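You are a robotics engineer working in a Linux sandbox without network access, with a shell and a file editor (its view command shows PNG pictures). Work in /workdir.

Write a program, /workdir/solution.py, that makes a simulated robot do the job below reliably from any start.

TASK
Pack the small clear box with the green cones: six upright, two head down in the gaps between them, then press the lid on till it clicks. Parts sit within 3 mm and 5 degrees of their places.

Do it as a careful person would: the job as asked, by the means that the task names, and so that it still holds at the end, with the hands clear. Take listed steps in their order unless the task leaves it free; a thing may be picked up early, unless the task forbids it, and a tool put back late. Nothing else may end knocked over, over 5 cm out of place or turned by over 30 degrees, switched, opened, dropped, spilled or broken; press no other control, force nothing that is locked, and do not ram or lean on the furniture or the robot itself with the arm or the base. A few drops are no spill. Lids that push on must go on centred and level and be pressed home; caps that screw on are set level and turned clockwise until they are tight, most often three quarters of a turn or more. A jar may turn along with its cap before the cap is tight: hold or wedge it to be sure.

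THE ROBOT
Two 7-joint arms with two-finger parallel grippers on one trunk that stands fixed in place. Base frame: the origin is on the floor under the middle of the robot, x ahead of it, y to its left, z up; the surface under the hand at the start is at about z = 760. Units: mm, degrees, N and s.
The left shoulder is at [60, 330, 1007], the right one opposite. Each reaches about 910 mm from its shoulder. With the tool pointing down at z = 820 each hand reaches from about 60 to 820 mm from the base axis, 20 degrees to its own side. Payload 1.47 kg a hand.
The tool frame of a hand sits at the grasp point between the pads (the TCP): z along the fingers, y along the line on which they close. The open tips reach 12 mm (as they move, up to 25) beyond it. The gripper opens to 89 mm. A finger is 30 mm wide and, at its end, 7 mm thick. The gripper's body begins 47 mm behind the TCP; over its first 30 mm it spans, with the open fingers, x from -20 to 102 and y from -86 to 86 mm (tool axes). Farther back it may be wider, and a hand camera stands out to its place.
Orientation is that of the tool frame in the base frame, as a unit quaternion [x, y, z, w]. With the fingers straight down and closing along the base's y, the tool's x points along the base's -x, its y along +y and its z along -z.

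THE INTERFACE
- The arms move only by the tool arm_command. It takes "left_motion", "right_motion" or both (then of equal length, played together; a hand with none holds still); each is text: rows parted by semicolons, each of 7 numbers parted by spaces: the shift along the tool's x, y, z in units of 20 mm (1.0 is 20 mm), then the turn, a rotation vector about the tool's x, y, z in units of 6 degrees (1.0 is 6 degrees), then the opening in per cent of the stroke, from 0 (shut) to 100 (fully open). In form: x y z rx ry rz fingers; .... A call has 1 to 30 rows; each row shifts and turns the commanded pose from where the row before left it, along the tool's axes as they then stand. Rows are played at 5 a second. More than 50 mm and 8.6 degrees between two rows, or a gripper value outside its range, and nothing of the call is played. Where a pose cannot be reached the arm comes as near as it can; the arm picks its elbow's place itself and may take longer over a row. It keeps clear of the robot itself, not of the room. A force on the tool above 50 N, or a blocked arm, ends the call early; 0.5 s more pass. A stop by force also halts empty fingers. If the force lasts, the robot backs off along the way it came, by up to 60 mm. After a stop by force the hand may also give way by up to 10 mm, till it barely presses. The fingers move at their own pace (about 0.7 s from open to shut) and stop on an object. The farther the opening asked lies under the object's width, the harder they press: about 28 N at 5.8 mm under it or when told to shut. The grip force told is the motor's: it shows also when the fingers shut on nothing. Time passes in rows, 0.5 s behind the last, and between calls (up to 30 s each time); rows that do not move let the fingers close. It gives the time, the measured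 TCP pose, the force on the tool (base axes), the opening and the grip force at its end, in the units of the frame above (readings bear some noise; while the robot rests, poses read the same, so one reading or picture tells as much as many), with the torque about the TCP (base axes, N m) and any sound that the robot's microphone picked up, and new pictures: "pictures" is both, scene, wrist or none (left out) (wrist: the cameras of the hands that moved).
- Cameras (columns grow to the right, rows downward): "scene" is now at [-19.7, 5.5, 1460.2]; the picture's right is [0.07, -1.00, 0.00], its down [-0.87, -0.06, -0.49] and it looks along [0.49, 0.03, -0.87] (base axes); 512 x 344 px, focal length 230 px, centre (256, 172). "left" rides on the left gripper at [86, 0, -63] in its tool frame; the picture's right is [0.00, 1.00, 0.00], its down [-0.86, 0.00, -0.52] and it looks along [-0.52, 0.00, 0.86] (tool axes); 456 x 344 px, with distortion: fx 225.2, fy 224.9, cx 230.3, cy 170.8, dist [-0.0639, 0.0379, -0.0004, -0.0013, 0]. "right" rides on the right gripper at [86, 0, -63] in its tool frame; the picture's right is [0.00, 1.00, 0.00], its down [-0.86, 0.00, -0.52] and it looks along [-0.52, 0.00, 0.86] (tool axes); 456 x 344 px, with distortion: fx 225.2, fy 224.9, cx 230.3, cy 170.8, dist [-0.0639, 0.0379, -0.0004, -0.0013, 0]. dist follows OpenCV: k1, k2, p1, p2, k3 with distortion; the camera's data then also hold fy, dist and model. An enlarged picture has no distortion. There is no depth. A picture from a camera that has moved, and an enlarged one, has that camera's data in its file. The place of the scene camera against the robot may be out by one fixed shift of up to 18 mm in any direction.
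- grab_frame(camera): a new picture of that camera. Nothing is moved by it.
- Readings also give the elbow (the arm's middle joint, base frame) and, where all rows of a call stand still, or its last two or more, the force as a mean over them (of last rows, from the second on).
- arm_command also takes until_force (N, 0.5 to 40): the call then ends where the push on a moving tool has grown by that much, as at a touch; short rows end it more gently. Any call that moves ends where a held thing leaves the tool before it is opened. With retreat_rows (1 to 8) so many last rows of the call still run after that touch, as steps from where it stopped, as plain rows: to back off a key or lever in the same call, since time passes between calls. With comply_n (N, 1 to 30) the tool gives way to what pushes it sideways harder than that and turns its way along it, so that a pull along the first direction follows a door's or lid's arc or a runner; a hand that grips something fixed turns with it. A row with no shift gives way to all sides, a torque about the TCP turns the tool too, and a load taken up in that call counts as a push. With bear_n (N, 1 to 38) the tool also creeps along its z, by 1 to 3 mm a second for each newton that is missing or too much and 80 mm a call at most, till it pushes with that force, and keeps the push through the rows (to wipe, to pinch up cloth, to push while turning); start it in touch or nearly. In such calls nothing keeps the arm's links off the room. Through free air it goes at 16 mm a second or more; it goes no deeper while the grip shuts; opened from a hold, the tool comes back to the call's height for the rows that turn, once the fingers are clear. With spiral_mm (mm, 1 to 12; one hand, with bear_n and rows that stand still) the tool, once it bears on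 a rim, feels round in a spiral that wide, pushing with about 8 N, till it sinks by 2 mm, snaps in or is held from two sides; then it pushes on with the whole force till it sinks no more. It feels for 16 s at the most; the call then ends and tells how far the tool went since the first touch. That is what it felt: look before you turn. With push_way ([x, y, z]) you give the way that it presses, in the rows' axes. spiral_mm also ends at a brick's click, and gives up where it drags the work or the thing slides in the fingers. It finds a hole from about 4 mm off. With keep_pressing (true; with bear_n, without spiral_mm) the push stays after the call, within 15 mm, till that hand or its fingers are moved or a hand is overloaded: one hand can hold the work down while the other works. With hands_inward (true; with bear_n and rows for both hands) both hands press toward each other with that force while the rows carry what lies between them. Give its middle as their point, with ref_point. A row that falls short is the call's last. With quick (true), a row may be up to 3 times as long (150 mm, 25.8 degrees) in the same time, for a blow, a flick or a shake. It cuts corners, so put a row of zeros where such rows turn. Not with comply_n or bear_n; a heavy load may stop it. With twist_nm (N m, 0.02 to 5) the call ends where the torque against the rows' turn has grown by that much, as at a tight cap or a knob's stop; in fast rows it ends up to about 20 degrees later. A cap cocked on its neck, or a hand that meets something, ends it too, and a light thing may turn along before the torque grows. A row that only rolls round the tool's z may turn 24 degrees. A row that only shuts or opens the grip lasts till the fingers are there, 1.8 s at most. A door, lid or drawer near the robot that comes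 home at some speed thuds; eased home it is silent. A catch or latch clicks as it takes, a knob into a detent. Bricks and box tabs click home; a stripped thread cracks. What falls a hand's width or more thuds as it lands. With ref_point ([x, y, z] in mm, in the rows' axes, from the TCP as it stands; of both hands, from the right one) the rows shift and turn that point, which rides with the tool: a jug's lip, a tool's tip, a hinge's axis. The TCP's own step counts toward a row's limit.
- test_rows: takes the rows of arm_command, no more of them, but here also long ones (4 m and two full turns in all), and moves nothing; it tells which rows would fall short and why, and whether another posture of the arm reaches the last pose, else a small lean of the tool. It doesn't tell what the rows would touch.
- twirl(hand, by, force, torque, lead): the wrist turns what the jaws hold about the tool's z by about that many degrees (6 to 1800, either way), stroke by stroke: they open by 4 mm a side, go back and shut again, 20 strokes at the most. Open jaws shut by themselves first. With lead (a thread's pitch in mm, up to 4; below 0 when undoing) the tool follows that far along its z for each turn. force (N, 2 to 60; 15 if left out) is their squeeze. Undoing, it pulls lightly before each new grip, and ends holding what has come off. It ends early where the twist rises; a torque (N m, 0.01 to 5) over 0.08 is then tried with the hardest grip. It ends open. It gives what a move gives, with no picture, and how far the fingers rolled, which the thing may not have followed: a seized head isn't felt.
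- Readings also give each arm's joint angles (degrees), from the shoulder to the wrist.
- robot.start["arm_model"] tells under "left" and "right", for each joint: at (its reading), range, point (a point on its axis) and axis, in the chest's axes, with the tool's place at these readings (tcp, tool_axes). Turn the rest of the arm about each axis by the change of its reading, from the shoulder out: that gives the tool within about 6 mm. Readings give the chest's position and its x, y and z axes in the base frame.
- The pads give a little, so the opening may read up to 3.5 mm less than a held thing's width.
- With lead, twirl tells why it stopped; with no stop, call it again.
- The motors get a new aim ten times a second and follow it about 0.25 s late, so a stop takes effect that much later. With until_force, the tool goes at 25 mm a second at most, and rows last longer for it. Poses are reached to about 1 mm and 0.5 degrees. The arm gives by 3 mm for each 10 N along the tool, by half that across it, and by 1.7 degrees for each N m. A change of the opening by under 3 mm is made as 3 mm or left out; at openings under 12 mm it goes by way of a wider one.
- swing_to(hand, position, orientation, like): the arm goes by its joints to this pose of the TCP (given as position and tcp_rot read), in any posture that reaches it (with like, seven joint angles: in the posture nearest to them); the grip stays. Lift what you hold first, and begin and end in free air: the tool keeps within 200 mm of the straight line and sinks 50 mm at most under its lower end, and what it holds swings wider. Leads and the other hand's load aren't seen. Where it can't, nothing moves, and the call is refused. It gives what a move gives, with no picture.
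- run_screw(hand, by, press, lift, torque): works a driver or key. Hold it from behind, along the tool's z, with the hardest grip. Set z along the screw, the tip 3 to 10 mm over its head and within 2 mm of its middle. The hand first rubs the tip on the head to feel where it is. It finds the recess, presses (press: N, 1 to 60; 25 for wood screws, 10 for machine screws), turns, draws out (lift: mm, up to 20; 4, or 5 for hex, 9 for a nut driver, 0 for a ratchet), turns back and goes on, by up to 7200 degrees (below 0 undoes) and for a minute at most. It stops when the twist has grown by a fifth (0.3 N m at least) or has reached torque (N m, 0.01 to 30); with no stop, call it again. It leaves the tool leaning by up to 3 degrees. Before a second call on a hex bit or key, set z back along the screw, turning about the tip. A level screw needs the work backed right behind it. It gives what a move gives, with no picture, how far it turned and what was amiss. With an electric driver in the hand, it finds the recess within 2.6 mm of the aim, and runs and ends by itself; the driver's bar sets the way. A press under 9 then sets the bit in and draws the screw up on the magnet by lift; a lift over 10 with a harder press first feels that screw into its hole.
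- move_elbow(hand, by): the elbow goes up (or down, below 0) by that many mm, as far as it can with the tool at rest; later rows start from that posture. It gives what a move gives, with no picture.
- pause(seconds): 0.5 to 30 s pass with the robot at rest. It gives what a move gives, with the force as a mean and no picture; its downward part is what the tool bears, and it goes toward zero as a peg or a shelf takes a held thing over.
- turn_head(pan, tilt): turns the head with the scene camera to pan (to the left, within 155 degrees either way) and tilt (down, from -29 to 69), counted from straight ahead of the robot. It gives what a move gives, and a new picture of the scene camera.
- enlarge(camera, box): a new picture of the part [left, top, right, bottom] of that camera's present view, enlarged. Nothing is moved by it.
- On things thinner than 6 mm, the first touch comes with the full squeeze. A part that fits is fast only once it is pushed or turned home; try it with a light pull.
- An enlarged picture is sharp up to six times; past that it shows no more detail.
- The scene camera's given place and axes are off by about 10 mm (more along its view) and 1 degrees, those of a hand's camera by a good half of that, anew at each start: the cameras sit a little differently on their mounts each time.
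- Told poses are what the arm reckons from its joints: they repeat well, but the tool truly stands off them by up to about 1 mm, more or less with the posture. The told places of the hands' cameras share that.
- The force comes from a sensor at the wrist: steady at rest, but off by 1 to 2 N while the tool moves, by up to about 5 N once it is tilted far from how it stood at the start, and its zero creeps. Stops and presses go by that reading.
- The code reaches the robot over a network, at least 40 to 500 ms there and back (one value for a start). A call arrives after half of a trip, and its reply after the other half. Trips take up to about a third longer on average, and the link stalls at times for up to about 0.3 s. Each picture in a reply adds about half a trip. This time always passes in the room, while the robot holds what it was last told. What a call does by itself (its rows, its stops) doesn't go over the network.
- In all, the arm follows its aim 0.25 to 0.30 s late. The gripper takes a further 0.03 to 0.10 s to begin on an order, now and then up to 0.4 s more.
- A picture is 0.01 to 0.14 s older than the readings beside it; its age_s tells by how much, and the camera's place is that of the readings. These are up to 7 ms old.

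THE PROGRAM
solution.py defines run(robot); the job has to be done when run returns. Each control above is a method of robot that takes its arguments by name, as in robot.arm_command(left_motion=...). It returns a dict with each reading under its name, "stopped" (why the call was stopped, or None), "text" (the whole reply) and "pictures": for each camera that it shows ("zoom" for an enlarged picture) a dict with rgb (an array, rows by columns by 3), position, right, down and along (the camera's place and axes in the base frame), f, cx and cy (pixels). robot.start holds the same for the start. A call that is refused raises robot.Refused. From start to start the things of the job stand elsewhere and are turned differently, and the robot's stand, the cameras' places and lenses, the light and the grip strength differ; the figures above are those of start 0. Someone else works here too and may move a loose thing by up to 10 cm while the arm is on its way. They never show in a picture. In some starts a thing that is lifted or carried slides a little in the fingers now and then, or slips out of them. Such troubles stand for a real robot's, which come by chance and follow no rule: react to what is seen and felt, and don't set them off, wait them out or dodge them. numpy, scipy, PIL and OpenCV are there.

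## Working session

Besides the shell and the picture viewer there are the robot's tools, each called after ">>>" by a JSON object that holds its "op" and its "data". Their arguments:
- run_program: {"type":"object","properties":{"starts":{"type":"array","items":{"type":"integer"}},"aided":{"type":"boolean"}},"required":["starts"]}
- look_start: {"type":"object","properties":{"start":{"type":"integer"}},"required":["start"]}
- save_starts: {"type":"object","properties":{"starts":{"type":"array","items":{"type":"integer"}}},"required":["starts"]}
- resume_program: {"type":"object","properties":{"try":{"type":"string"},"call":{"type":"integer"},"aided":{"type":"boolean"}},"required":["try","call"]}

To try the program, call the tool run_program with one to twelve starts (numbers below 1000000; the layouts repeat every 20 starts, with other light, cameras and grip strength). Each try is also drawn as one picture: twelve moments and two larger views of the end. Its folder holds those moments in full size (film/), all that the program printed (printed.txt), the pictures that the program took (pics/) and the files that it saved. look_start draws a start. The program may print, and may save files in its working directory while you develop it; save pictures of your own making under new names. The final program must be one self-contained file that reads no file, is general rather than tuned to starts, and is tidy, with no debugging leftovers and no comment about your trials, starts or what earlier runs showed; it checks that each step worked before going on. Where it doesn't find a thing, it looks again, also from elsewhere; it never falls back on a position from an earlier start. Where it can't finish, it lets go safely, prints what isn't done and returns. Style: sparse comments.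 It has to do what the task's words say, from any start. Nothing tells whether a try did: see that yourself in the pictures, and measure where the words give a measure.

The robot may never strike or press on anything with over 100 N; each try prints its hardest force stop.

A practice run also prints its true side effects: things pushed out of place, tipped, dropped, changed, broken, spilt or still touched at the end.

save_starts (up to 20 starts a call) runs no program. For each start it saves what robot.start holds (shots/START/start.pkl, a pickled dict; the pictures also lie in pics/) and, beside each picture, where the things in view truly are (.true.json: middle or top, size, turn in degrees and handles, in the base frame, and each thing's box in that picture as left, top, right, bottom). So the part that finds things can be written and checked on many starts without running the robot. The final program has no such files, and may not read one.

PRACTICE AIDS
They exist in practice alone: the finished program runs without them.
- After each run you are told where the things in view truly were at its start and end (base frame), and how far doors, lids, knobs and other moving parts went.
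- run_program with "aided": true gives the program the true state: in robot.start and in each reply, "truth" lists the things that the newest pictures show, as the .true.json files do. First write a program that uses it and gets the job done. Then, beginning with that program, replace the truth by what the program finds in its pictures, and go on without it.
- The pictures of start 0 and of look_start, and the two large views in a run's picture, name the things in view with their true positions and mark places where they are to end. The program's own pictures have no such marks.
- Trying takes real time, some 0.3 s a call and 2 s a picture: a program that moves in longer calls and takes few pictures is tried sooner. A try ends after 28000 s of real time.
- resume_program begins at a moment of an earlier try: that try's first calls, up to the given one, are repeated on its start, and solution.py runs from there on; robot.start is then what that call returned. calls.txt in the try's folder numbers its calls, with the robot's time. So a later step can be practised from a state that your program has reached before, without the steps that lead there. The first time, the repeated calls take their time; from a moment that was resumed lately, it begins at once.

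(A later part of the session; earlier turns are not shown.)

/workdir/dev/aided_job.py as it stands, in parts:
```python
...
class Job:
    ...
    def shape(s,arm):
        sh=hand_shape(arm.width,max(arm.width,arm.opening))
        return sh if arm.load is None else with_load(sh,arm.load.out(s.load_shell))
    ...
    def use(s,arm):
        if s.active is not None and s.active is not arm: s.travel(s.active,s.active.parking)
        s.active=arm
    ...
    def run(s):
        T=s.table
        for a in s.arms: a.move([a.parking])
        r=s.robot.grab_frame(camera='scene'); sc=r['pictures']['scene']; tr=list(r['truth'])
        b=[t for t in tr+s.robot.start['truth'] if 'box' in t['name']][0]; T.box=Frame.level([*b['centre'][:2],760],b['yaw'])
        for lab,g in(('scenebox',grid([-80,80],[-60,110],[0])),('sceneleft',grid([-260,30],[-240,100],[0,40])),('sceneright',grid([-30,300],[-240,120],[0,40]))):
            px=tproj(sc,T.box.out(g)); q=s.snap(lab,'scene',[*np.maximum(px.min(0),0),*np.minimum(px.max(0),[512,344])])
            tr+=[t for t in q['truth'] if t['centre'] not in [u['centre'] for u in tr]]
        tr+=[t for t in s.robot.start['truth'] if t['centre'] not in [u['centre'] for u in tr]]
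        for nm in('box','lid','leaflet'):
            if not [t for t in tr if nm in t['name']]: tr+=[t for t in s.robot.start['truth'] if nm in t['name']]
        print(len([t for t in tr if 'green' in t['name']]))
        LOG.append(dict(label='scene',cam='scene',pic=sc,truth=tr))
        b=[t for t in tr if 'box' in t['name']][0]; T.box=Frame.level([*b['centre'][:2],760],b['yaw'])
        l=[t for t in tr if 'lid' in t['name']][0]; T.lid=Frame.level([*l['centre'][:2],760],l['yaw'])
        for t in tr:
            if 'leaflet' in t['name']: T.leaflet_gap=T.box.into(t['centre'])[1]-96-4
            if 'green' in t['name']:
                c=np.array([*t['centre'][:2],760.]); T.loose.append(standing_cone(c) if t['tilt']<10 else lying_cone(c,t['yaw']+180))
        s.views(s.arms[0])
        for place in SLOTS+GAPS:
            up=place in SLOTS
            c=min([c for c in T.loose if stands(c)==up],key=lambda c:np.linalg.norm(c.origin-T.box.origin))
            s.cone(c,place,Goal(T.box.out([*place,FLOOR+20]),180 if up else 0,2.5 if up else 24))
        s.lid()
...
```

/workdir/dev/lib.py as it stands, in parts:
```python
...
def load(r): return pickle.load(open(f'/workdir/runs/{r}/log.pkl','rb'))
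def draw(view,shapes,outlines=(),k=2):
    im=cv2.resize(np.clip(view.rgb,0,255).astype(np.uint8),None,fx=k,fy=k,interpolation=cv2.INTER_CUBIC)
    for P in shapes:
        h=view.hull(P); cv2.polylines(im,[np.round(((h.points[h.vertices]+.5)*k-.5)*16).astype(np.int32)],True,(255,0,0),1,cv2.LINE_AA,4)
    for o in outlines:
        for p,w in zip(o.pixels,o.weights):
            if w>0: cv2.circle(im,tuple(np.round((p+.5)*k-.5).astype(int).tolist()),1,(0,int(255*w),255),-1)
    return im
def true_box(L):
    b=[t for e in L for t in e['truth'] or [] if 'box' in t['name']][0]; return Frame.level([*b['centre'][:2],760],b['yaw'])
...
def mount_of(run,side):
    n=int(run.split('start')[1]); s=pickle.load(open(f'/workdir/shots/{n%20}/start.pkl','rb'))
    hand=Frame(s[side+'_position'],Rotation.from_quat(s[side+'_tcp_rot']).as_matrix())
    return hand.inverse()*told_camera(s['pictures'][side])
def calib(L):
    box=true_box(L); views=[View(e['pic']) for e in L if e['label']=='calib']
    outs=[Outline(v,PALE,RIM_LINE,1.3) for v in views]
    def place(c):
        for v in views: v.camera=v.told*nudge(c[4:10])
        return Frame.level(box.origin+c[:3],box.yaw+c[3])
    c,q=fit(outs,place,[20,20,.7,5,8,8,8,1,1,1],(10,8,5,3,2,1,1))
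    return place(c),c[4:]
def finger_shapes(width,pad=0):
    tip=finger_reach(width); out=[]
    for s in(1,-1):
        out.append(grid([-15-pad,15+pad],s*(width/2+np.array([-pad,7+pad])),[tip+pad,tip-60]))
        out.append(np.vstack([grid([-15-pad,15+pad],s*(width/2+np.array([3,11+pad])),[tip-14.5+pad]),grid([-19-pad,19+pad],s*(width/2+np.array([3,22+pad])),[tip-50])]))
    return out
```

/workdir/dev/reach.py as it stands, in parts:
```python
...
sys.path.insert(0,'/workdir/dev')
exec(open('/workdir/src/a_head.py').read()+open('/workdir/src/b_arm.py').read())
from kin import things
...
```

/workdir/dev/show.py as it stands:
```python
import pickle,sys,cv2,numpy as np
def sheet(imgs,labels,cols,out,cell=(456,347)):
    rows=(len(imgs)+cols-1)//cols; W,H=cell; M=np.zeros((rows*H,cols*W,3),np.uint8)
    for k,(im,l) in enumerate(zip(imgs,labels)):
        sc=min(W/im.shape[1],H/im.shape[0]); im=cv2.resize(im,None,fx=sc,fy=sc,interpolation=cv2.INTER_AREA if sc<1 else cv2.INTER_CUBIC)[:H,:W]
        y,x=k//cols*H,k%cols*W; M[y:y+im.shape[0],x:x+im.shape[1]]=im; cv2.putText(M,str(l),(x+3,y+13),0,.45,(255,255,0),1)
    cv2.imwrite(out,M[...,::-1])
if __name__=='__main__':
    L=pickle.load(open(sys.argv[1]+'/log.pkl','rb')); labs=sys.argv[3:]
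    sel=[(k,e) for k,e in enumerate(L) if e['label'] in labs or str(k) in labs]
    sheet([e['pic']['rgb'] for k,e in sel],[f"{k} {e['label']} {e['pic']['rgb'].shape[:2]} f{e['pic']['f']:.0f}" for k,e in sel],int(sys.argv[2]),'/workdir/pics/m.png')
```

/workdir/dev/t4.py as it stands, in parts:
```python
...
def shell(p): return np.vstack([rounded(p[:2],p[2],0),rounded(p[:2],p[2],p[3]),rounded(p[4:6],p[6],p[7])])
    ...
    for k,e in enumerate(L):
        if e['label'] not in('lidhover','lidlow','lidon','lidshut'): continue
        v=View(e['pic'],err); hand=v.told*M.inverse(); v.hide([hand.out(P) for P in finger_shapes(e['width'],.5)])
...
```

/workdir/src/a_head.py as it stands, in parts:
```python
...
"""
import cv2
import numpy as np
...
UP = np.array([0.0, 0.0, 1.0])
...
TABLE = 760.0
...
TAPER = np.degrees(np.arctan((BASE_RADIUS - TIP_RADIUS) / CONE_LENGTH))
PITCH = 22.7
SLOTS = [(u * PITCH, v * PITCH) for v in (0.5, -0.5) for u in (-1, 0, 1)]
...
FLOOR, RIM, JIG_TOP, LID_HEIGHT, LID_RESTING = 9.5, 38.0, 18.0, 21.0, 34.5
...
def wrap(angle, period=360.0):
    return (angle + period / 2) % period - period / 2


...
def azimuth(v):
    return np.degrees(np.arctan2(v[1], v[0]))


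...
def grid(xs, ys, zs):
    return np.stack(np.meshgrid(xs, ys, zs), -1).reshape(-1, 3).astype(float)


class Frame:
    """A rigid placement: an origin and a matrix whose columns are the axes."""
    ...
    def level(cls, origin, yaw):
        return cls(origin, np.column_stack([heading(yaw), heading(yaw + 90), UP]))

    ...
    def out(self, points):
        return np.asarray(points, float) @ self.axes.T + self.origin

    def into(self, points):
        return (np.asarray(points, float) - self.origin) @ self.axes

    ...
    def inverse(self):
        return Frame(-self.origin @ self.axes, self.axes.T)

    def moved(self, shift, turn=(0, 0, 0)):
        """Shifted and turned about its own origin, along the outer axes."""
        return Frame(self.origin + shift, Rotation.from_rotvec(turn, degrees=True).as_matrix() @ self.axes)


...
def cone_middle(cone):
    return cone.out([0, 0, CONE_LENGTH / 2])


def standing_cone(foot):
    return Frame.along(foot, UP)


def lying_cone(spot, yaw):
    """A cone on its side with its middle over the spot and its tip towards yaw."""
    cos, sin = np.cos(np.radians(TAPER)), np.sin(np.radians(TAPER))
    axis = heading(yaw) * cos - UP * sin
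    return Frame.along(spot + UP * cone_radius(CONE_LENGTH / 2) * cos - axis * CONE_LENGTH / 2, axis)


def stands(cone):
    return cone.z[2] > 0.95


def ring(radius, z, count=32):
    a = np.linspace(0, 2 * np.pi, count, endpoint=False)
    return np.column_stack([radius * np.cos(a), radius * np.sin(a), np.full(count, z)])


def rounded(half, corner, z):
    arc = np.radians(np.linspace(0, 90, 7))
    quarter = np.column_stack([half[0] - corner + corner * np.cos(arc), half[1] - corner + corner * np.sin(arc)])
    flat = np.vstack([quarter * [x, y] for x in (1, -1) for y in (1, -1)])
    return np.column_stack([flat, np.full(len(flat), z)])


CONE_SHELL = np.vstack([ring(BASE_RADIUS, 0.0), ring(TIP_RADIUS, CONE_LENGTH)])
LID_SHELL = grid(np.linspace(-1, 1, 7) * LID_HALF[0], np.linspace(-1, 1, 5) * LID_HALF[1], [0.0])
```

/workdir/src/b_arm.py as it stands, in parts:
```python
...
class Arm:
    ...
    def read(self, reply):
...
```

View /workdir/pics/m2.png

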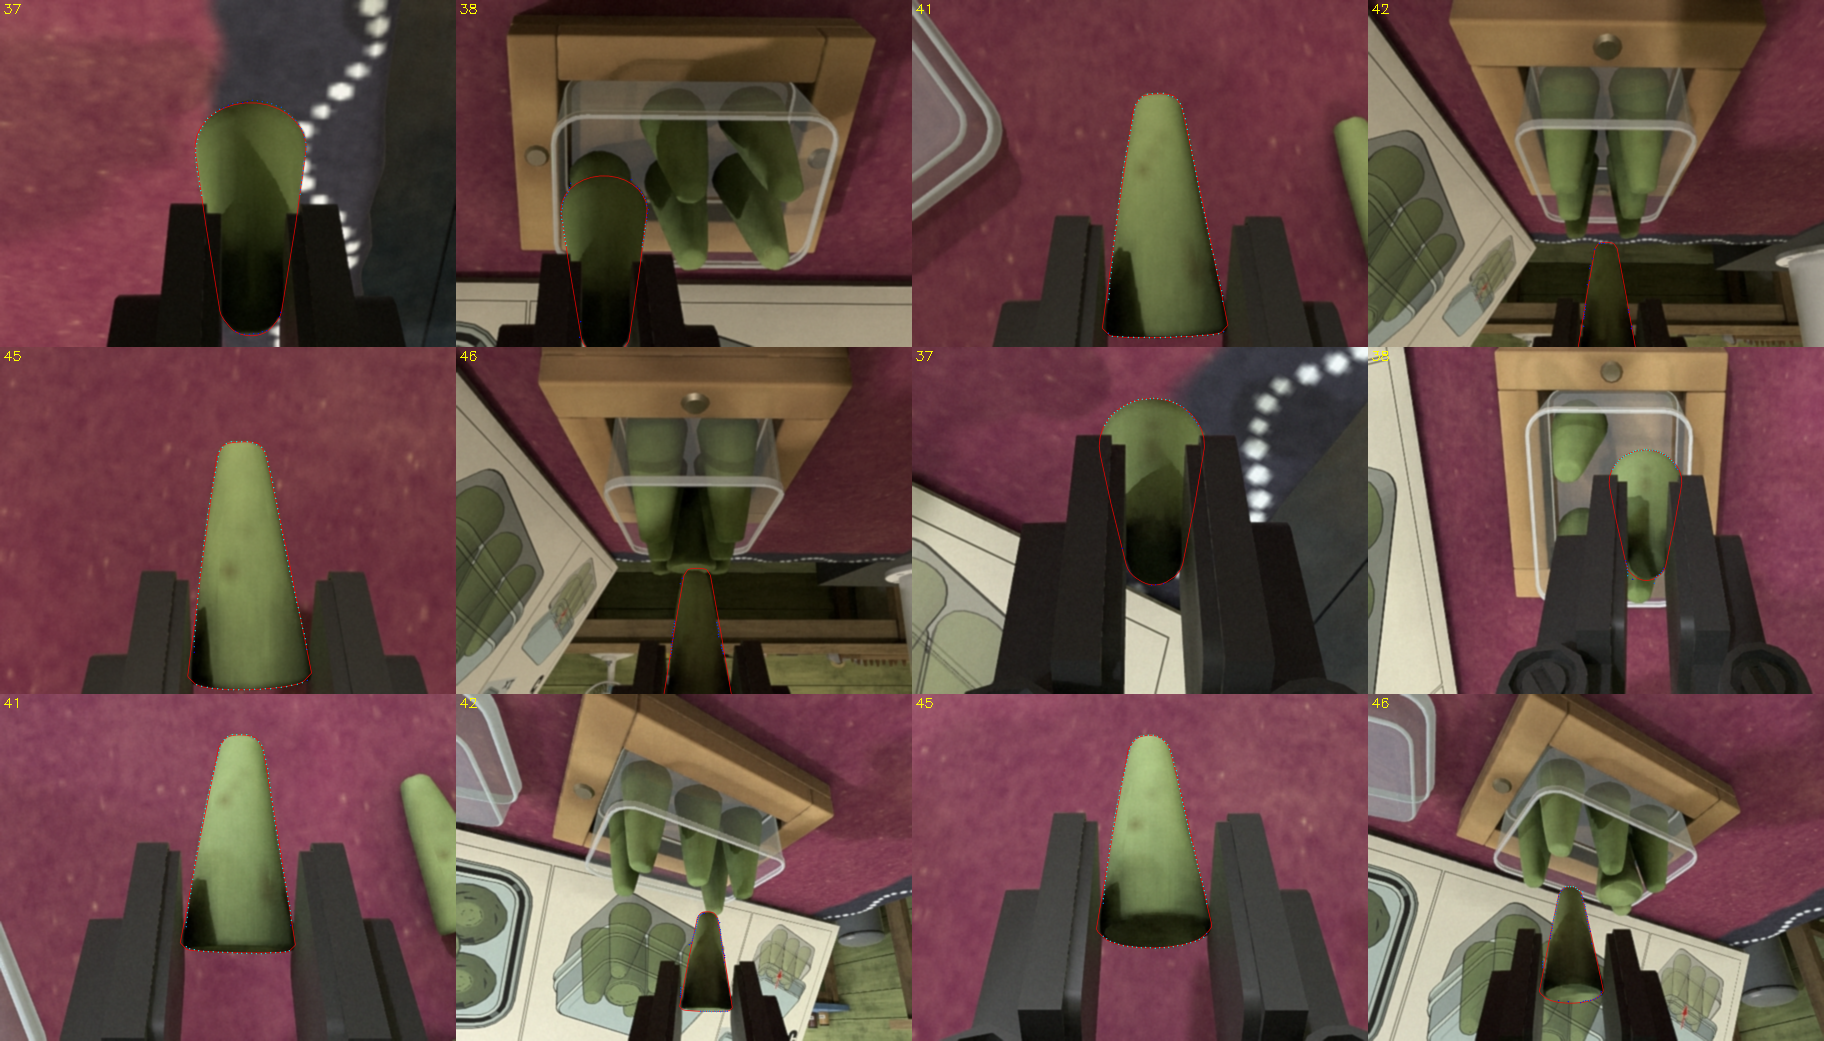

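```bash
cd /workdir && python - <<'E'
s=open('src/a_head.py').read()
i=s.index('CONE_SHELL =')
s=s[:i]+'''CONE_SHELL = np.vstack([ring(r, z) for r, z in ((9.2, 0), (10.35, 1.1), (7.45, 20), (4.4, 38.2), (3.3, 40))])
LID_SHELL = np.vstack([rounded((39.6, 28.4), 11.0, 0), rounded((39.6, 28.4), 11.0, 3), rounded((35.8, 24.4), 7.2, 21)])
LID_LINE = rounded((34.85, 23.8), 6.3, 20.7)
RIM_LINE = rounded((37.35, 25.85), 8.5, RIM)
'''
s=s.replace("PITCH = 22.7","PITCH = 22.3")
open('src/a_head.py','w').write(s)
E
cat > src/c_view.py <<'E'
GREEN, PALE, BRIGHT = np.array([[-0.8, 1.0, -0.2], [-0.5, 0.5, 0.5], [0.0, 0.6, 0.0]], np.float32)


def nudge(change):
    return Frame(change[:3], Rotation.from_rotvec(change[3:6], degrees=True).as_matrix())


def told_camera(picture):
    axes = np.column_stack([picture['right'], picture['down'], picture['along']])
    return Frame(picture['position'], Rotation.from_matrix(axes).as_matrix())


def blur(image, sigma):
    return cv2.GaussianBlur(np.asarray(image, np.float32), (0, 0), sigma)


def sample(image, pixels):
    return map_coordinates(image, [pixels[..., 1], pixels[..., 0]], order=1)


def ramp(values, low, high):
    return np.clip((values - low) / (high - low), 0, 1)


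class View:
    """A picture, its camera, and which of its pixels are of use."""

    def __init__(self, picture, mount_error=np.zeros(6)):
        self.rgb = blur(picture['rgb'], 0.7)
        self.size = np.array(self.rgb.shape[1::-1])
        self.f, self.centre = picture['f'], np.array([picture['cx'], picture['cy']]) - 0.5
        self.told = told_camera(picture)
        self.camera = self.told * nudge(mount_error)
        self.usable = np.pad(np.ones(self.size[::-1] - 4, np.float32), 2)
        red, green, blue = np.log(self.rgb + 8).transpose(2, 0, 1)
        self.over_red, self.over_blue = green - red, green - blue

    def project(self, points):
        seen = self.camera.into(points)
        return seen[..., :2] * self.f / np.maximum(seen[..., 2:], 10) + self.centre

    def on_level(self, pixels, z):
        flat = (np.asarray(pixels, float) - self.centre) / self.f
        rays = np.concatenate([flat, np.ones_like(flat[..., :1])], -1) @ self.camera.axes.T
        return self.camera.origin + rays * (z - self.camera.origin[2]) / np.minimum(rays[..., 2:], -0.02)

    def scale(self, points):
        """Pixels for each mm at the points."""
        return self.f / max(np.mean(self.camera.into(points)[..., 2]), 30)

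    def hull(self, points):
        return ConvexHull(self.project(points))

    def paint(self, points, margin=0.0):
        """The mask of a convex shape, grown by a margin in mm."""
        corners = self.project(points)[:, None] + ring(margin * self.scale(points), 0, 8)[:, :2]
        corners = cv2.convexHull(np.round(corners.reshape(-1, 2) * 8).astype(np.int32))
        return cv2.fillConvexPoly(np.zeros(self.size[::-1], np.float32), corners, 1.0, cv2.LINE_8, 3)

    def without(self, shapes, margin=0.0):
        view = copy(self)
        for points in shapes:
            view.usable = view.usable * (1 - self.paint(points, margin))
        return view

    def shows(self, points):
        return sample(self.usable, self.project(points)) > 0.9

    def green(self):
        return np.minimum(ramp(self.over_red, -0.12, 0.0), ramp(self.over_red + self.over_blue, 0.3, 0.55))

    def wood(self):
        warm = np.minimum(ramp(self.over_red, -0.65, -0.5), ramp(self.over_red, -0.05, -0.13))
        return np.minimum(warm, ramp(self.over_blue, 0.15, 0.3))

    def cloth(self):
        return np.minimum(ramp(self.over_red, -0.3, -0.45), ramp(self.over_blue, 0.25, 0.1))

    def pale(self):
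        reds = self.over_red[self.cloth() > 0.5]
        cloth = np.median(reds) if len(reds) > 100 else -0.8
        grey = np.minimum(ramp(self.over_red, 0.7 * cloth, 0.5 * cloth), ramp(self.over_blue, 0.35, 0.2))
        return np.minimum(grey, ramp(self.rgb[..., 1], 55, 75))


def walk(hull, count):
    """Evenly spaced points on a convex outline and the outward normals there."""
    corners = hull.points[np.append(hull.vertices, hull.vertices[0])]
    run = np.concatenate([[0], np.cumsum(np.linalg.norm(np.diff(corners, axis=0), axis=1))])
    at = (np.arange(count) + 0.5) * run[-1] / count
    points = np.column_stack([np.interp(at, run, corners[:, 0]), np.interp(at, run, corners[:, 1])])
    way = np.roll(points, -1, 0) - np.roll(points, 1, 0)
    return points, way[:, ::-1] * [1, -1] / np.linalg.norm(way, axis=1, keepdims=True)


class Outline:
    """The outline of a convex shape in one view: a step in a colour or, with a width, a thin line."""
    COUNT = 120

    def __init__(self, view, colour, shell, width=0.0):
        self.view, self.shell, self.width = view, shell, width
        self.image = view.rgb @ colour

    def trace(self, frame, reach):
        points = frame.out(self.shell)
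        self.scale = self.view.scale(points)
        pixels, normals = walk(self.view.hull(points), self.COUNT)
        reach = max(reach * self.scale, 2.5)
        steps = np.linspace(-reach, reach, int(6 * reach) | 1)
        lines = pixels[:, None] + steps[:, None] * normals[:, None]
        side = normals[:, None] * max(self.width * self.scale, 1.6)
        if self.width:
            inner, middle, outer = (sample(self.image, lines + k * side) for k in (-1, 0, 1))
            answer = middle - (inner + outer) / 2 - 0.25 * np.abs(inner - outer)
        else:
            answer = sample(self.image, lines - side / 2) - sample(self.image, lines + side / 2)
        best = np.argmax(answer * (1 - 0.5 * (steps / reach) ** 2), 1)
        rows = np.arange(self.COUNT)
        for _ in range(3):
            around = np.clip(best[:, None] + [-1, 0, 1], 0, len(steps) - 1)
            best = around[rows, np.argmax(answer[rows[:, None], around], 1)]
        self.pixels = lines[rows, best]
        self.visible = np.minimum(sample(self.view.usable, pixels), sample(self.view.usable, self.pixels)) > 0.9
        self.weights = ramp(answer[rows, best], 3, 13) * self.visible * (np.abs(steps[best]) < reach)

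    def misses(self, frame):
        """The traced pixels' distances from the shape's outline, in units of their usual scatter."""
        sides = self.view.hull(frame.out(self.shell)).equations
        return np.max(self.pixels @ sides[:, :2].T + sides[:, 2], 1) / max(0.25 * self.scale, 0.5)

    def agreement(self, frame):
        found = (np.abs(self.misses(frame)) < 2.2) & (self.weights > 0.2)
        return found.sum() / max(self.visible.sum(), 0.3 * self.COUNT)


def settle(outlines, place, doubt, change, lenience):
    """The change, of about the size of doubt, for which place(change) puts the shapes on the traced pixels."""
    def residuals(trial):
        frame = place(trial)
        misses = np.concatenate([outline.misses(frame) for outline in outlines])
        damped = np.sign(misses) * lenience * np.sqrt(np.log1p((misses / lenience) ** 2))
        return np.concatenate([trial / doubt, 0.6 * damped * np.concatenate([o.weights for o in outlines])])

    for _ in range(4):
        now = residuals(change)
        slopes = np.column_stack([residuals(change + 0.01 * e) - now for e in np.eye(len(doubt))]) / 0.01
        change = change - np.linalg.lstsq(slopes, now, rcond=None)[0]
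    return change


def fit(outlines, place, doubt, reach):
    """The frame in which the shapes lie on their outlines, and the share of these that agrees with it."""
    change = np.zeros(len(doubt))
    for span in (reach, max(0.6 * reach, 1.0), max(0.3 * reach, 1.0), 1.0):
        for outline in outlines:
            outline.trace(place(change), span)
        change = settle(outlines, place, doubt, change, 1.2 * span)
    frame = place(change)
    return frame, np.mean([outline.agreement(frame) for outline in outlines])


def sliding(frame):
    """Placements by a shift and a turn about the vertical."""
    return lambda change: frame.moved(change[:3], UP * change[3])


def floating(frame, pivot, hand):
    """Placements by a shift and a turn about a pivot, both along the hand's axes."""
    def place(change):
        middle = Frame(frame.out(pivot), frame.axes).moved(hand.axes @ change[:3], hand.axes @ change[3:])
        return middle * Frame(-np.asarray(pivot), np.eye(3))
    return place


def rim_outline(view):
    return Outline(view, PALE, RIM_LINE, 1.3)


def cone_outlines(view):
    return [Outline(view, GREEN, CONE_SHELL)]


def lid_outlines(view):
    return [Outline(view, PALE, LID_SHELL), Outline(view, PALE, LID_LINE, 1.5)]


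def find_rim(view, box, radius, turns, rises):
    """Searches round a guess for the box's rim; gives the box, the agreement and the traced outline."""
    scale = view.scale(box.origin)
    pale = view.rgb @ PALE
    ridge = blur(np.clip(blur(pale, 0.4 * scale) - blur(pale, 1.5 * scale), 0, 6), 0.9 * scale)
    line = np.column_stack([walk(ConvexHull(RIM_LINE[:, :2]), 48)[0], np.full(48, RIM)])
    steps = np.arange(-radius, radius + 1, 2)
    shifts = grid(steps, steps, rises)
    guesses = []
    for turn in turns:
        scores = sample(ridge, view.project(shifts[:, None] + box.moved(0, UP * turn).out(line))).mean(1)
        guesses.append((scores.max(), box.moved(shifts[np.argmax(scores)], UP * turn)))
    found = []
    for _, guess in sorted(guesses, key=lambda item: -item[0])[:3]:
        outline = rim_outline(view)
        found.append((*fit([outline], sliding(guess), [4, 4, 0.5 + max(rises), 4], 3.0), outline))
    return max(found, key=lambda item: item[1])


def calibrate(outlines, box, box_doubt):
    """From traced rims: the box, the error of the camera's mount, and the agreement in each view."""
    def place(change):
        for outline in outlines:
            outline.view.camera = outline.view.told * nudge(change[4:])
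        return sliding(box)(change)

    change = np.zeros(10)
    for lenience in (100, 10, 2):
        change = settle(outlines, place, [*box_doubt, 8, 8, 8, 0.8, 0.8, 0.8], change, lenience)
    frame = place(change)
    return frame, change[4:], [outline.agreement(frame) for outline in outlines]


def jig_spots(view):
    """Places where something of the jig's size and colour lies on the cloth, likeliest first."""
    xs, ys = np.arange(100, 1000, 4), np.arange(-700, 700, 4)
    points = grid(xs, ys, [TABLE + JIG_TOP]).reshape(len(ys), len(xs), 3)
    wood, cloth = (sample(mask, view.project(points)) for mask in (view.wood(), view.cloth()))
    radius = 4 * np.hypot(*np.mgrid[-24:25, -24:25])
    inner, outer = (part / part.sum() for part in (1.0 * (radius < 48), 1.0 * (radius > 70) * (radius < 96)))
    score = cv2.filter2D(wood, -1, inner) * cv2.filter2D(cloth, -1, outer) - cv2.filter2D(wood, -1, outer) / 2
    spots = []
    while score.max() > 0.05 and len(spots) < 5:
        spots.append(points[np.unravel_index(np.argmax(score), score.shape)] - UP * JIG_TOP)
        score[np.linalg.norm(points - spots[-1], axis=2) < 70] = 0
    return spots


def in_jig(view, box):
    return sample(view.wood(), view.project(box.out(rounded((46, 34), 1, JIG_TOP)))).mean() > 0.4


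def leaflet_gap(view, box):
    """How far behind the box's middle the cloth ends at the leaflet's foot."""
    vs = np.arange(48, 170)
    points = box.out(grid(np.arange(-120, 121, 8), vs, [0])).reshape(len(vs), -1, 3)
    cloth = np.convolve(sample(view.cloth(), view.project(points)).mean(1), np.ones(12) / 12, 'same')
    return vs[6 + np.argmax(np.append(cloth[6:-6] < 0.2, True))] - 6.0


def best_match(view, evidence, window, shell, guess, height):
    """Slides a guess over the table to where its mask gathers most evidence; gives that sum and the frame."""
    corners = view.project(guess.out(shell))
    corner = np.floor(corners.min(0))
    size = np.ceil(corners.max(0) - corner).astype(int) + 1
    outline = cv2.convexHull(np.round((corners - corner) * 8).astype(np.int32))
    stamp = cv2.fillConvexPoly(np.zeros(size[::-1], np.float32), outline, 1.0, cv2.LINE_8, 3)
    low, high = window
    part = np.pad(evidence, size[::-1, None])[low[1]:high[1] + 2 * size[1], low[0]:high[0] + 2 * size[0]]
    _, score, _, at = cv2.minMaxLoc(cv2.matchTemplate(part, stamp, cv2.TM_CCORR))
    middle = corners.mean(0)
    ends = view.on_level([middle, middle + at + low - size - corner], guess.origin[2] + height)
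    return score, guess.moved(ends[1] - ends[0])


def find_things(view, mask, shell, outlines, kinds, height, level):
    """Explains a mask's patches by things on the table; kinds(spot) lists groups of guesses for one there."""
    evidence = ((2 * mask - 1) * view.usable).astype(np.float32)
    count, labels, boxes, centres = cv2.connectedComponentsWithStats((blur(evidence, 1) > 0.2).astype(np.uint8))
    found = []
    for patch in 1 + np.argsort(-boxes[1:, 4]):
        area = 0.2 * np.ptp(shell[:, 0]) * np.ptp(shell[:, 1])
        if boxes[patch, 4] < area * view.scale(view.on_level(centres[patch], level)) ** 2:
            continue
        for _ in range(4):
            pixels = np.argwhere((labels == patch) & (evidence > 0))[:, ::-1]
            spot = view.on_level(pixels.mean(0), level + height) - UP * height if len(pixels) else None
            if spot is None or len(pixels) < area * view.scale(spot) ** 2:
                break
            window, fits = (pixels.min(0), pixels.max(0)), []
            for guesses in kinds(spot):
                _, guess = max((best_match(view, evidence, window, shell, g, height) for g in guesses),
                               key=lambda match: match[0])
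                fits.append(fit(outlines(view), sliding(guess), [4, 4, 0.3, 8], 3.0))
            thing, agreement = max(fits, key=lambda item: item[1] + 0.04 * stands(item[0]))
            painted = view.paint(thing.out(shell))
            if agreement > 0.5 and np.sum(evidence * painted) > 0.3 * painted.sum():
                found.append((thing, agreement))
                view = view.without([thing.out(shell)], 1.0)
            evidence = evidence * (1 - view.paint(thing.out(shell), 1.5))
    return found


def find_cones(view, level):
    def kinds(spot):
        return [standing_cone(spot)], [lying_cone(spot, yaw) for yaw in range(0, 360, 15)]
    return find_things(view, view.green(), CONE_SHELL, cone_outlines, kinds, 12.0, level)


def find_lids(view, level):
    def kinds(spot):
        return [[Frame.level(spot, yaw) for yaw in range(0, 180, 6)]]
    return find_things(view, view.pale(), LID_SHELL, lid_outlines, kinds, 10.0, level)
E
sed -i 's/^import cv2$/from copy import copy\n\nimport cv2/' src/a_head.py
python - <<'E'
s=open('/workdir/dev/lib.py').read()
i=s.index('def calib(L)'); j=s.index('def finger_shapes')
s=s[:i]+'''def calib(L,off=(0,0,0)):
    box=true_box(L).moved(off); outs=[]
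    for e in L:
        if e['label']=='calib':
            b,a,o=find_rim(View(e['pic']),box,30,range(-8,9,4),(-8,0,8)); outs.append(o)
    b,err,ag=calibrate(outs,box,[20,20,.7,5])
    return b,err
'''+s[j:]
open('/workdir/dev/lib.py','w').write(s)
E
cat > dev/t6.py <<'E'
from lib import *
def shadow(box,gap): return [box.out(np.vstack([grid([-215,215],[gap-2],[0]),grid([-215,215],[gap+195],[270])])),box.out(np.vstack([grid([-54,54],[-42,42],[0,JIG_TOP]),grid([-39,39],[-27,27],[50])]))]
for r in sys.argv[1:]:
    L=load(r); tb=true_box(L); t=time.time(); box,err=calib(L,(12,-15,0)); print(r,box.origin-tb.origin,box.yaw-tb.yaw,err,'%.1f'%(time.time()-t))
    P={e['label']:e for e in L}; sc=View(P['scene']['pic']); sp=jig_spots(sc); print(' spots',[(s-tb.origin)[:2] for s in sp])
    v=View(P['scenebox']['pic']); t=time.time(); b,a,o=find_rim(v,Frame.level(sp[0],0),20,range(0,180,5),(0,)); print(' rim',b.origin-tb.origin,wrap(b.yaw-tb.yaw,180),a,in_jig(v,b),'%.1f'%(time.time()-t))
    _,serr,ag=calibrate([o],box,[.3,.3,.3,.2]); print(' serr',serr,ag); gap=leaflet_gap(v,box); print(' gap',gap,[box.into(t['centre'])[1]-96 for t in P['scene']['truth'] if 'leaflet' in t['name']])
    tr=P['scene']['truth']
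    def rep(v,tr):
        t=time.time(); cs=find_cones(v,760); t1=time.time(); ls=find_lids(v,760)
        for c,a in cs:
            m=min([t for t in tr if 'green' in t['name']],key=lambda t:np.linalg.norm(t['centre']-cone_middle(c))); print('   cone',stands(c),m['tilt']<10,cone_middle(c)-m['centre'],'' if stands(c) else wrap(azimuth(c.z)-m['yaw']-180),'%.2f'%a)
        for c,a in ls:
            m=[t for t in tr if 'lid' in t['name']][0]; print('   lid',c.origin-m['centre']+[0,0,10],wrap(c.yaw-m['yaw'],180),'%.2f'%a)
        print('   t %.1f %.1f'%(t1-t,time.time()-t1))
    for lab in('sceneleft','sceneright'): rep(View(P[lab]['pic'],serr).without(shadow(box,gap)),tr)
    M=mount_of(r,'left')
    for k,e in enumerate(L):
        if e['label']=='hover' and k in(16,36,40) or e['label']=='lidhover' and e['cam']=='left':
            v=View(e['pic'],err); hand=v.told*M.inverse(); print('  ',k); rep(v.without(shadow(box,gap)+[hand.out(P) for P in finger_shapes(e['width'])]),tr)
E
python dev/t6.py 011_start3 011_start12 011_start14
```

```text
011_start3 [-0.01  1.32 -0.14] -0.29977705840636304 [-2.43 -5.66 10.11  0.02 -0.18 -0.24] 1.0
 spots [array([-30.,  -6.]), array([-242., -118.]), array([-222., -374.]), array([-234.,   70.]), array([-62.,  54.])]
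 rim [-18.86  -0.2   -0.15] 0.09484102635713043 1.0 True 0.1
 serr [-8.43  4.91 14.55  1.61  0.54  0.35] [np.float64(1.0)]
 gap 69.0 [np.float64(67.42014403583948)]
   cone True True [ 0.22  0.5  -0.01]  0.97
   cone True True [ 0.8   0.39 -0.03]  0.98
   cone True True [ 0.63  0.84 -0.  ]  0.97
   cone True True [ 1.02  0.89 -0.01]  1.00
   cone True True [ 0.78  0.41 -0.02]  1.00
   t 0.3 0.2
   cone False False [0.85 1.16 0.13] -0.07176354653080352 0.98
   cone False False [0.85 0.53 0.11] -0.28353233820229207 1.00
   cone True True [ 1.    0.93 -0.01]  1.00
   lid [1.06 0.85 0.16] 0.10558124793351453 0.87
   t 0.1 0.0
   16
   cone True True [ 0.68  1.35 -0.09]  1.00
   t 0.1 0.0
   36
   cone True True [ 0.49  0.64 -0.03]  0.85
   t 0.1 0.0
   40
   cone False False [ 0.48  1.64 -0.09] -0.034745918675469056 1.00
   cone False False [0.31 1.15 0.01] -0.029319294070546675 1.00
   lid [-0.1   1.6   0.02] -0.18894017264517515 1.00
   t 0.1 0.2
   48
   lid [ 0.55  1.05 -0.31] -0.03323050936438676 0.99
   t 0.0 0.2
011_start12 [-0.33  0.05 -0.61] -0.3648300686163566 [-1.87  4.99  0.1   0.38  0.25 -0.25] 0.9
 spots [array([-4., -8.]), array([-36.,  52.])]
 rim [12.92 -5.97  0.65] -0.7397531681268106 0.8583333333333333 True 0.1
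 serr [-18.08  26.97  12.74   1.07   0.71  -0.13] [np.float64(1.0)]
 gap 79.0 []
   cone False False [0.3  1.3  0.12] -0.25702377820783795 1.00
   cone True True [-0.66  0.7  -0.04]  1.00
   cone True True [ 0.04  0.57 -0.04]  1.00
   cone False False [0.85 0.91 0.12] -0.3325853415535107 1.00
   cone True True [-0.29  0.15 -0.04]  1.00
   cone True True [ 0.18 -0.04 -0.04]  1.00
   cone True True [ 1.02 -0.86 -0.03]  1.00
   lid [1.52 0.49 0.03] 0.19354667612890353 0.94
   t 0.3 0.2
   cone False False [0.17 1.43 0.12] -0.028650074866675368 0.99
   cone True True [-0.61  0.71 -0.03]  1.00
   cone True True [ 0.03  0.55 -0.06]  0.99
   cone False False [0.66 0.83 0.1 ] -1.279230075717578 0.97
   cone True True [-0.38  0.09 -0.04]  1.00
   lid [1.5  0.43 0.03] 0.2094406330173797 0.93
   t 0.2 0.0
   16
   cone True True [ 0.23  0.69 -0.05]  1.00
   cone True True [ 0.67  0.54 -0.11]  1.00
   cone True True [ 0.   -0.08  0.05]  1.00
   t 0.2 0.0
   36
   cone True True [ 0.54  0.4  -0.06]  1.00
   t 0.0 0.0
   40
   cone False False [ 0.08  0.51 -0.06] 0.029840804249431585 1.00
   cone False False [ 0.22  0.58 -0.09] -0.2578162769082155 1.00
   t 0.1 0.0
011_start14 [-0.24 -0.57 -0.46] 0.30298277910787164 [ 3.85  1.48  2.75 -0.31 -0.26 -0.54] 0.8
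 spots [array([5., 6.]), array([-55.,  38.]), array([   1., -154.]), array([-143.,  174.])]
 rim [18.58  2.76  0.07] 1.6603916856831802 0.48333333333333334 True 0.1
 serr [-3.82 10.01  9.84 -0.2   0.37  0.81] [np.float64(0.5583333333333333)]
 gap 70.0 [np.float64(67.38689963446771)]
   cone True True [-2.12  0.79  0.  ]  1.00
   cone True True [-2.08  0.42 -0.01]  1.00
   cone True True [-1.22  0.79 -0.  ]  1.00
   cone True True [-1.74 -0.75 -0.01]  1.00
   lid [ 1.19 -0.28  0.03] -0.09219990206895545 0.95
   t 0.3 0.3
   cone True True [-2.12  0.39  0.01]  1.00
   cone True True [-2.17  0.29 -0.01]  1.00
   cone True True [-1.89 -0.81 -0.  ]  1.00
   cone True True [-2.43  0.71 -0.  ]  1.00
   cone False False [ 0.36 -0.58  0.14] 1.1006030512084521 1.00
   cone False False [ 1.19 -0.69  0.14] 1.4502820479990532 1.00
   lid [ 1.48 -0.31  0.12] 0.7277732219218933 0.81
   t 0.2 0.0
```

```bash
cd /workdir && cat > dev/t7.py <<'E'
from lib import *
exec(open('/workdir/dev/t6.py').read().split('for r in')[0].split('from lib import *')[1])
ims=[]
for r in sys.argv[1:]:
    L=load(r); box,err=calib(L); P={e['label']:e for e in L}; sp=jig_spots(View(P['scene']['pic']))
    v=View(P['scenebox']['pic']); b,a,o=find_rim(v,Frame.level(sp[0],0),20,range(0,180,5),(0,)); ims.append(draw(v,[b.out(RIM_LINE),b.out(grid([-53,53],[-41,41],[0,18]))],[o],1))
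    _,serr,ag=calibrate([o],box,[.3,.3,.3,.2]); gap=leaflet_gap(v,box)
    v=View(P['sceneleft']['pic'],serr).without(shadow(box,gap)); cs=find_cones(v,760)
    ims.append(draw(v,[c.out(CONE_SHELL) for c,a in cs],k=1)); ims.append((np.dstack([v.wood(),v.green(),v.pale()])*200+55*v.usable[...,None]).astype(np.uint8))
sheet(ims,range(99),3,'/workdir/pics/m.png',cell=(600,403))
E
python dev/t7.py 011_start3 011_start12 011_start14
```

```text
(no output)
```

View /workdir/pics/m.png

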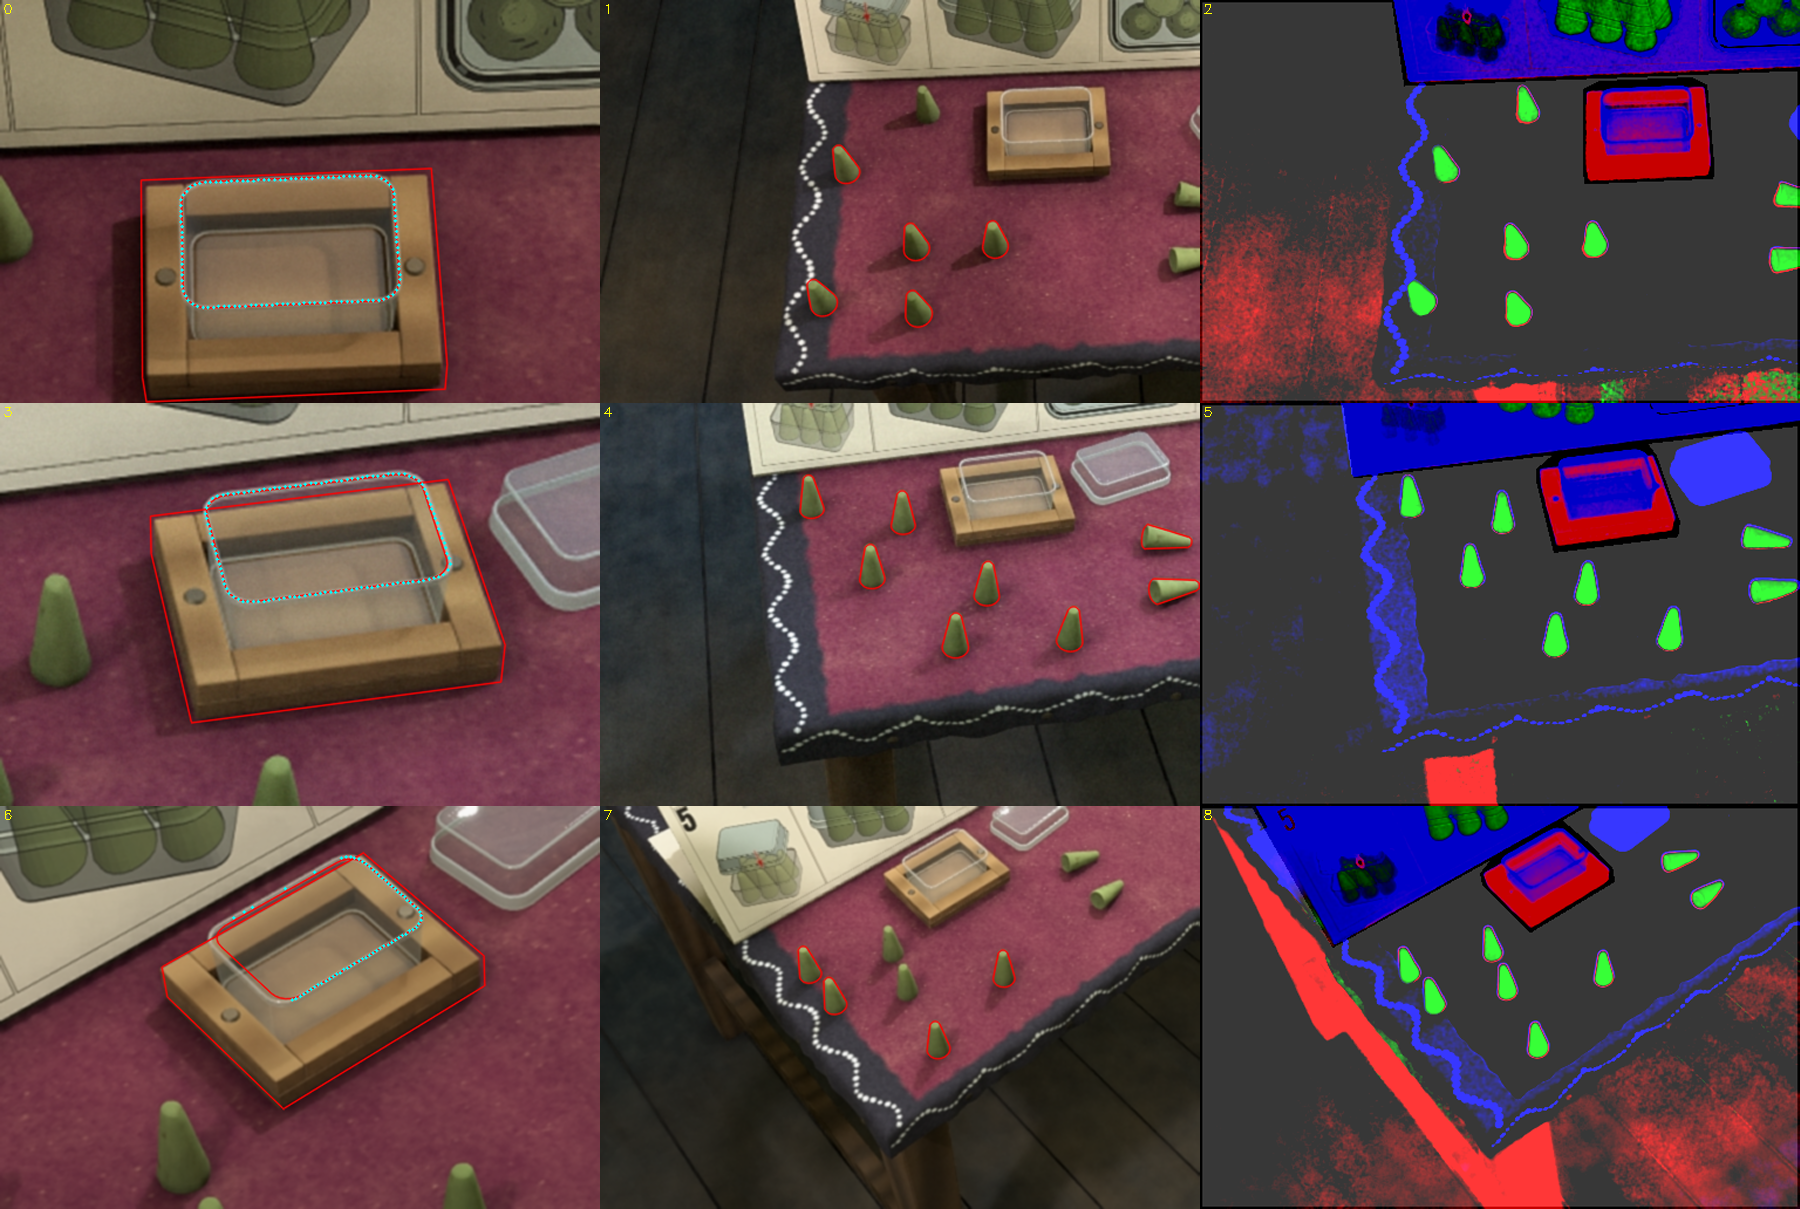

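```bash
cd /workdir && cat > dev/t8.py <<'E'
from lib import *
exec(open('/workdir/dev/t6.py').read().split('for r in')[0].split('from lib import *')[1])
import lib
r=sys.argv[1]
L=load(r); box,err=calib(L); P={e['label']:e for e in L}
v=View(P['sceneleft']['pic'],np.array([-3.82,10.01,9.84,-0.2,0.37,0.81])).without(shadow(box,70))
f0=lib.fit
def f(o,p,d,r):
    x=f0(o,p,d,r); print(cone_middle(p(np.zeros(4))),cone_middle(x[0]),stands(x[0]),x[1]); return x
lib.fit=f
print(len(find_cones(v,760)))
E
python dev/t8.py 011_start14
```

```text
[511.6  142.13 780.  ] [512.91 142.73 780.  ] True 1.0
[522.74 147.   767.11] [523.15 145.63 767.09] False 1.0
[454.87  48.44 780.  ] [455.94  47.37 779.99] True 1.0
[467.5   50.28 767.11] [466.88  48.57 767.08] False 0.8333333333333334
[550.59 168.11 780.  ] [551.81 168.73 780.  ] True 1.0
[562.34 173.32 767.11] [562.92 172.17 767.12] False 1.0
[531.99 -15.75 780.  ] [531.28 -16.81 779.99] True 1.0
[543.04 -17.56 767.11] [542.09 -17.12 767.08] False 1.0
[522.72  76.53 780.  ] [522.85  75.28 779.99] True 1.0
[535.18  77.64 767.11] [533.54  76.8  767.07] False 1.0
[ 622.91 -125.69  780.  ] [ 621.55 -123.55  780.  ] True 0.2916666666666667
[ 630.37 -131.44  767.11] [ 629.47 -131.5   767.14] False 0.975
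[ 678.2  -100.32  780.  ] [678.1  -96.83 780.  ] True 0.375
[ 679.1  -107.83  767.11] [ 679.31 -108.66  767.14] False 1.0
[568.37  90.73 780.  ] [570.53  89.79 780.01] True 1.0
[583.17  92.02 767.11] [581.81  91.65 767.13] False 1.0
5
```

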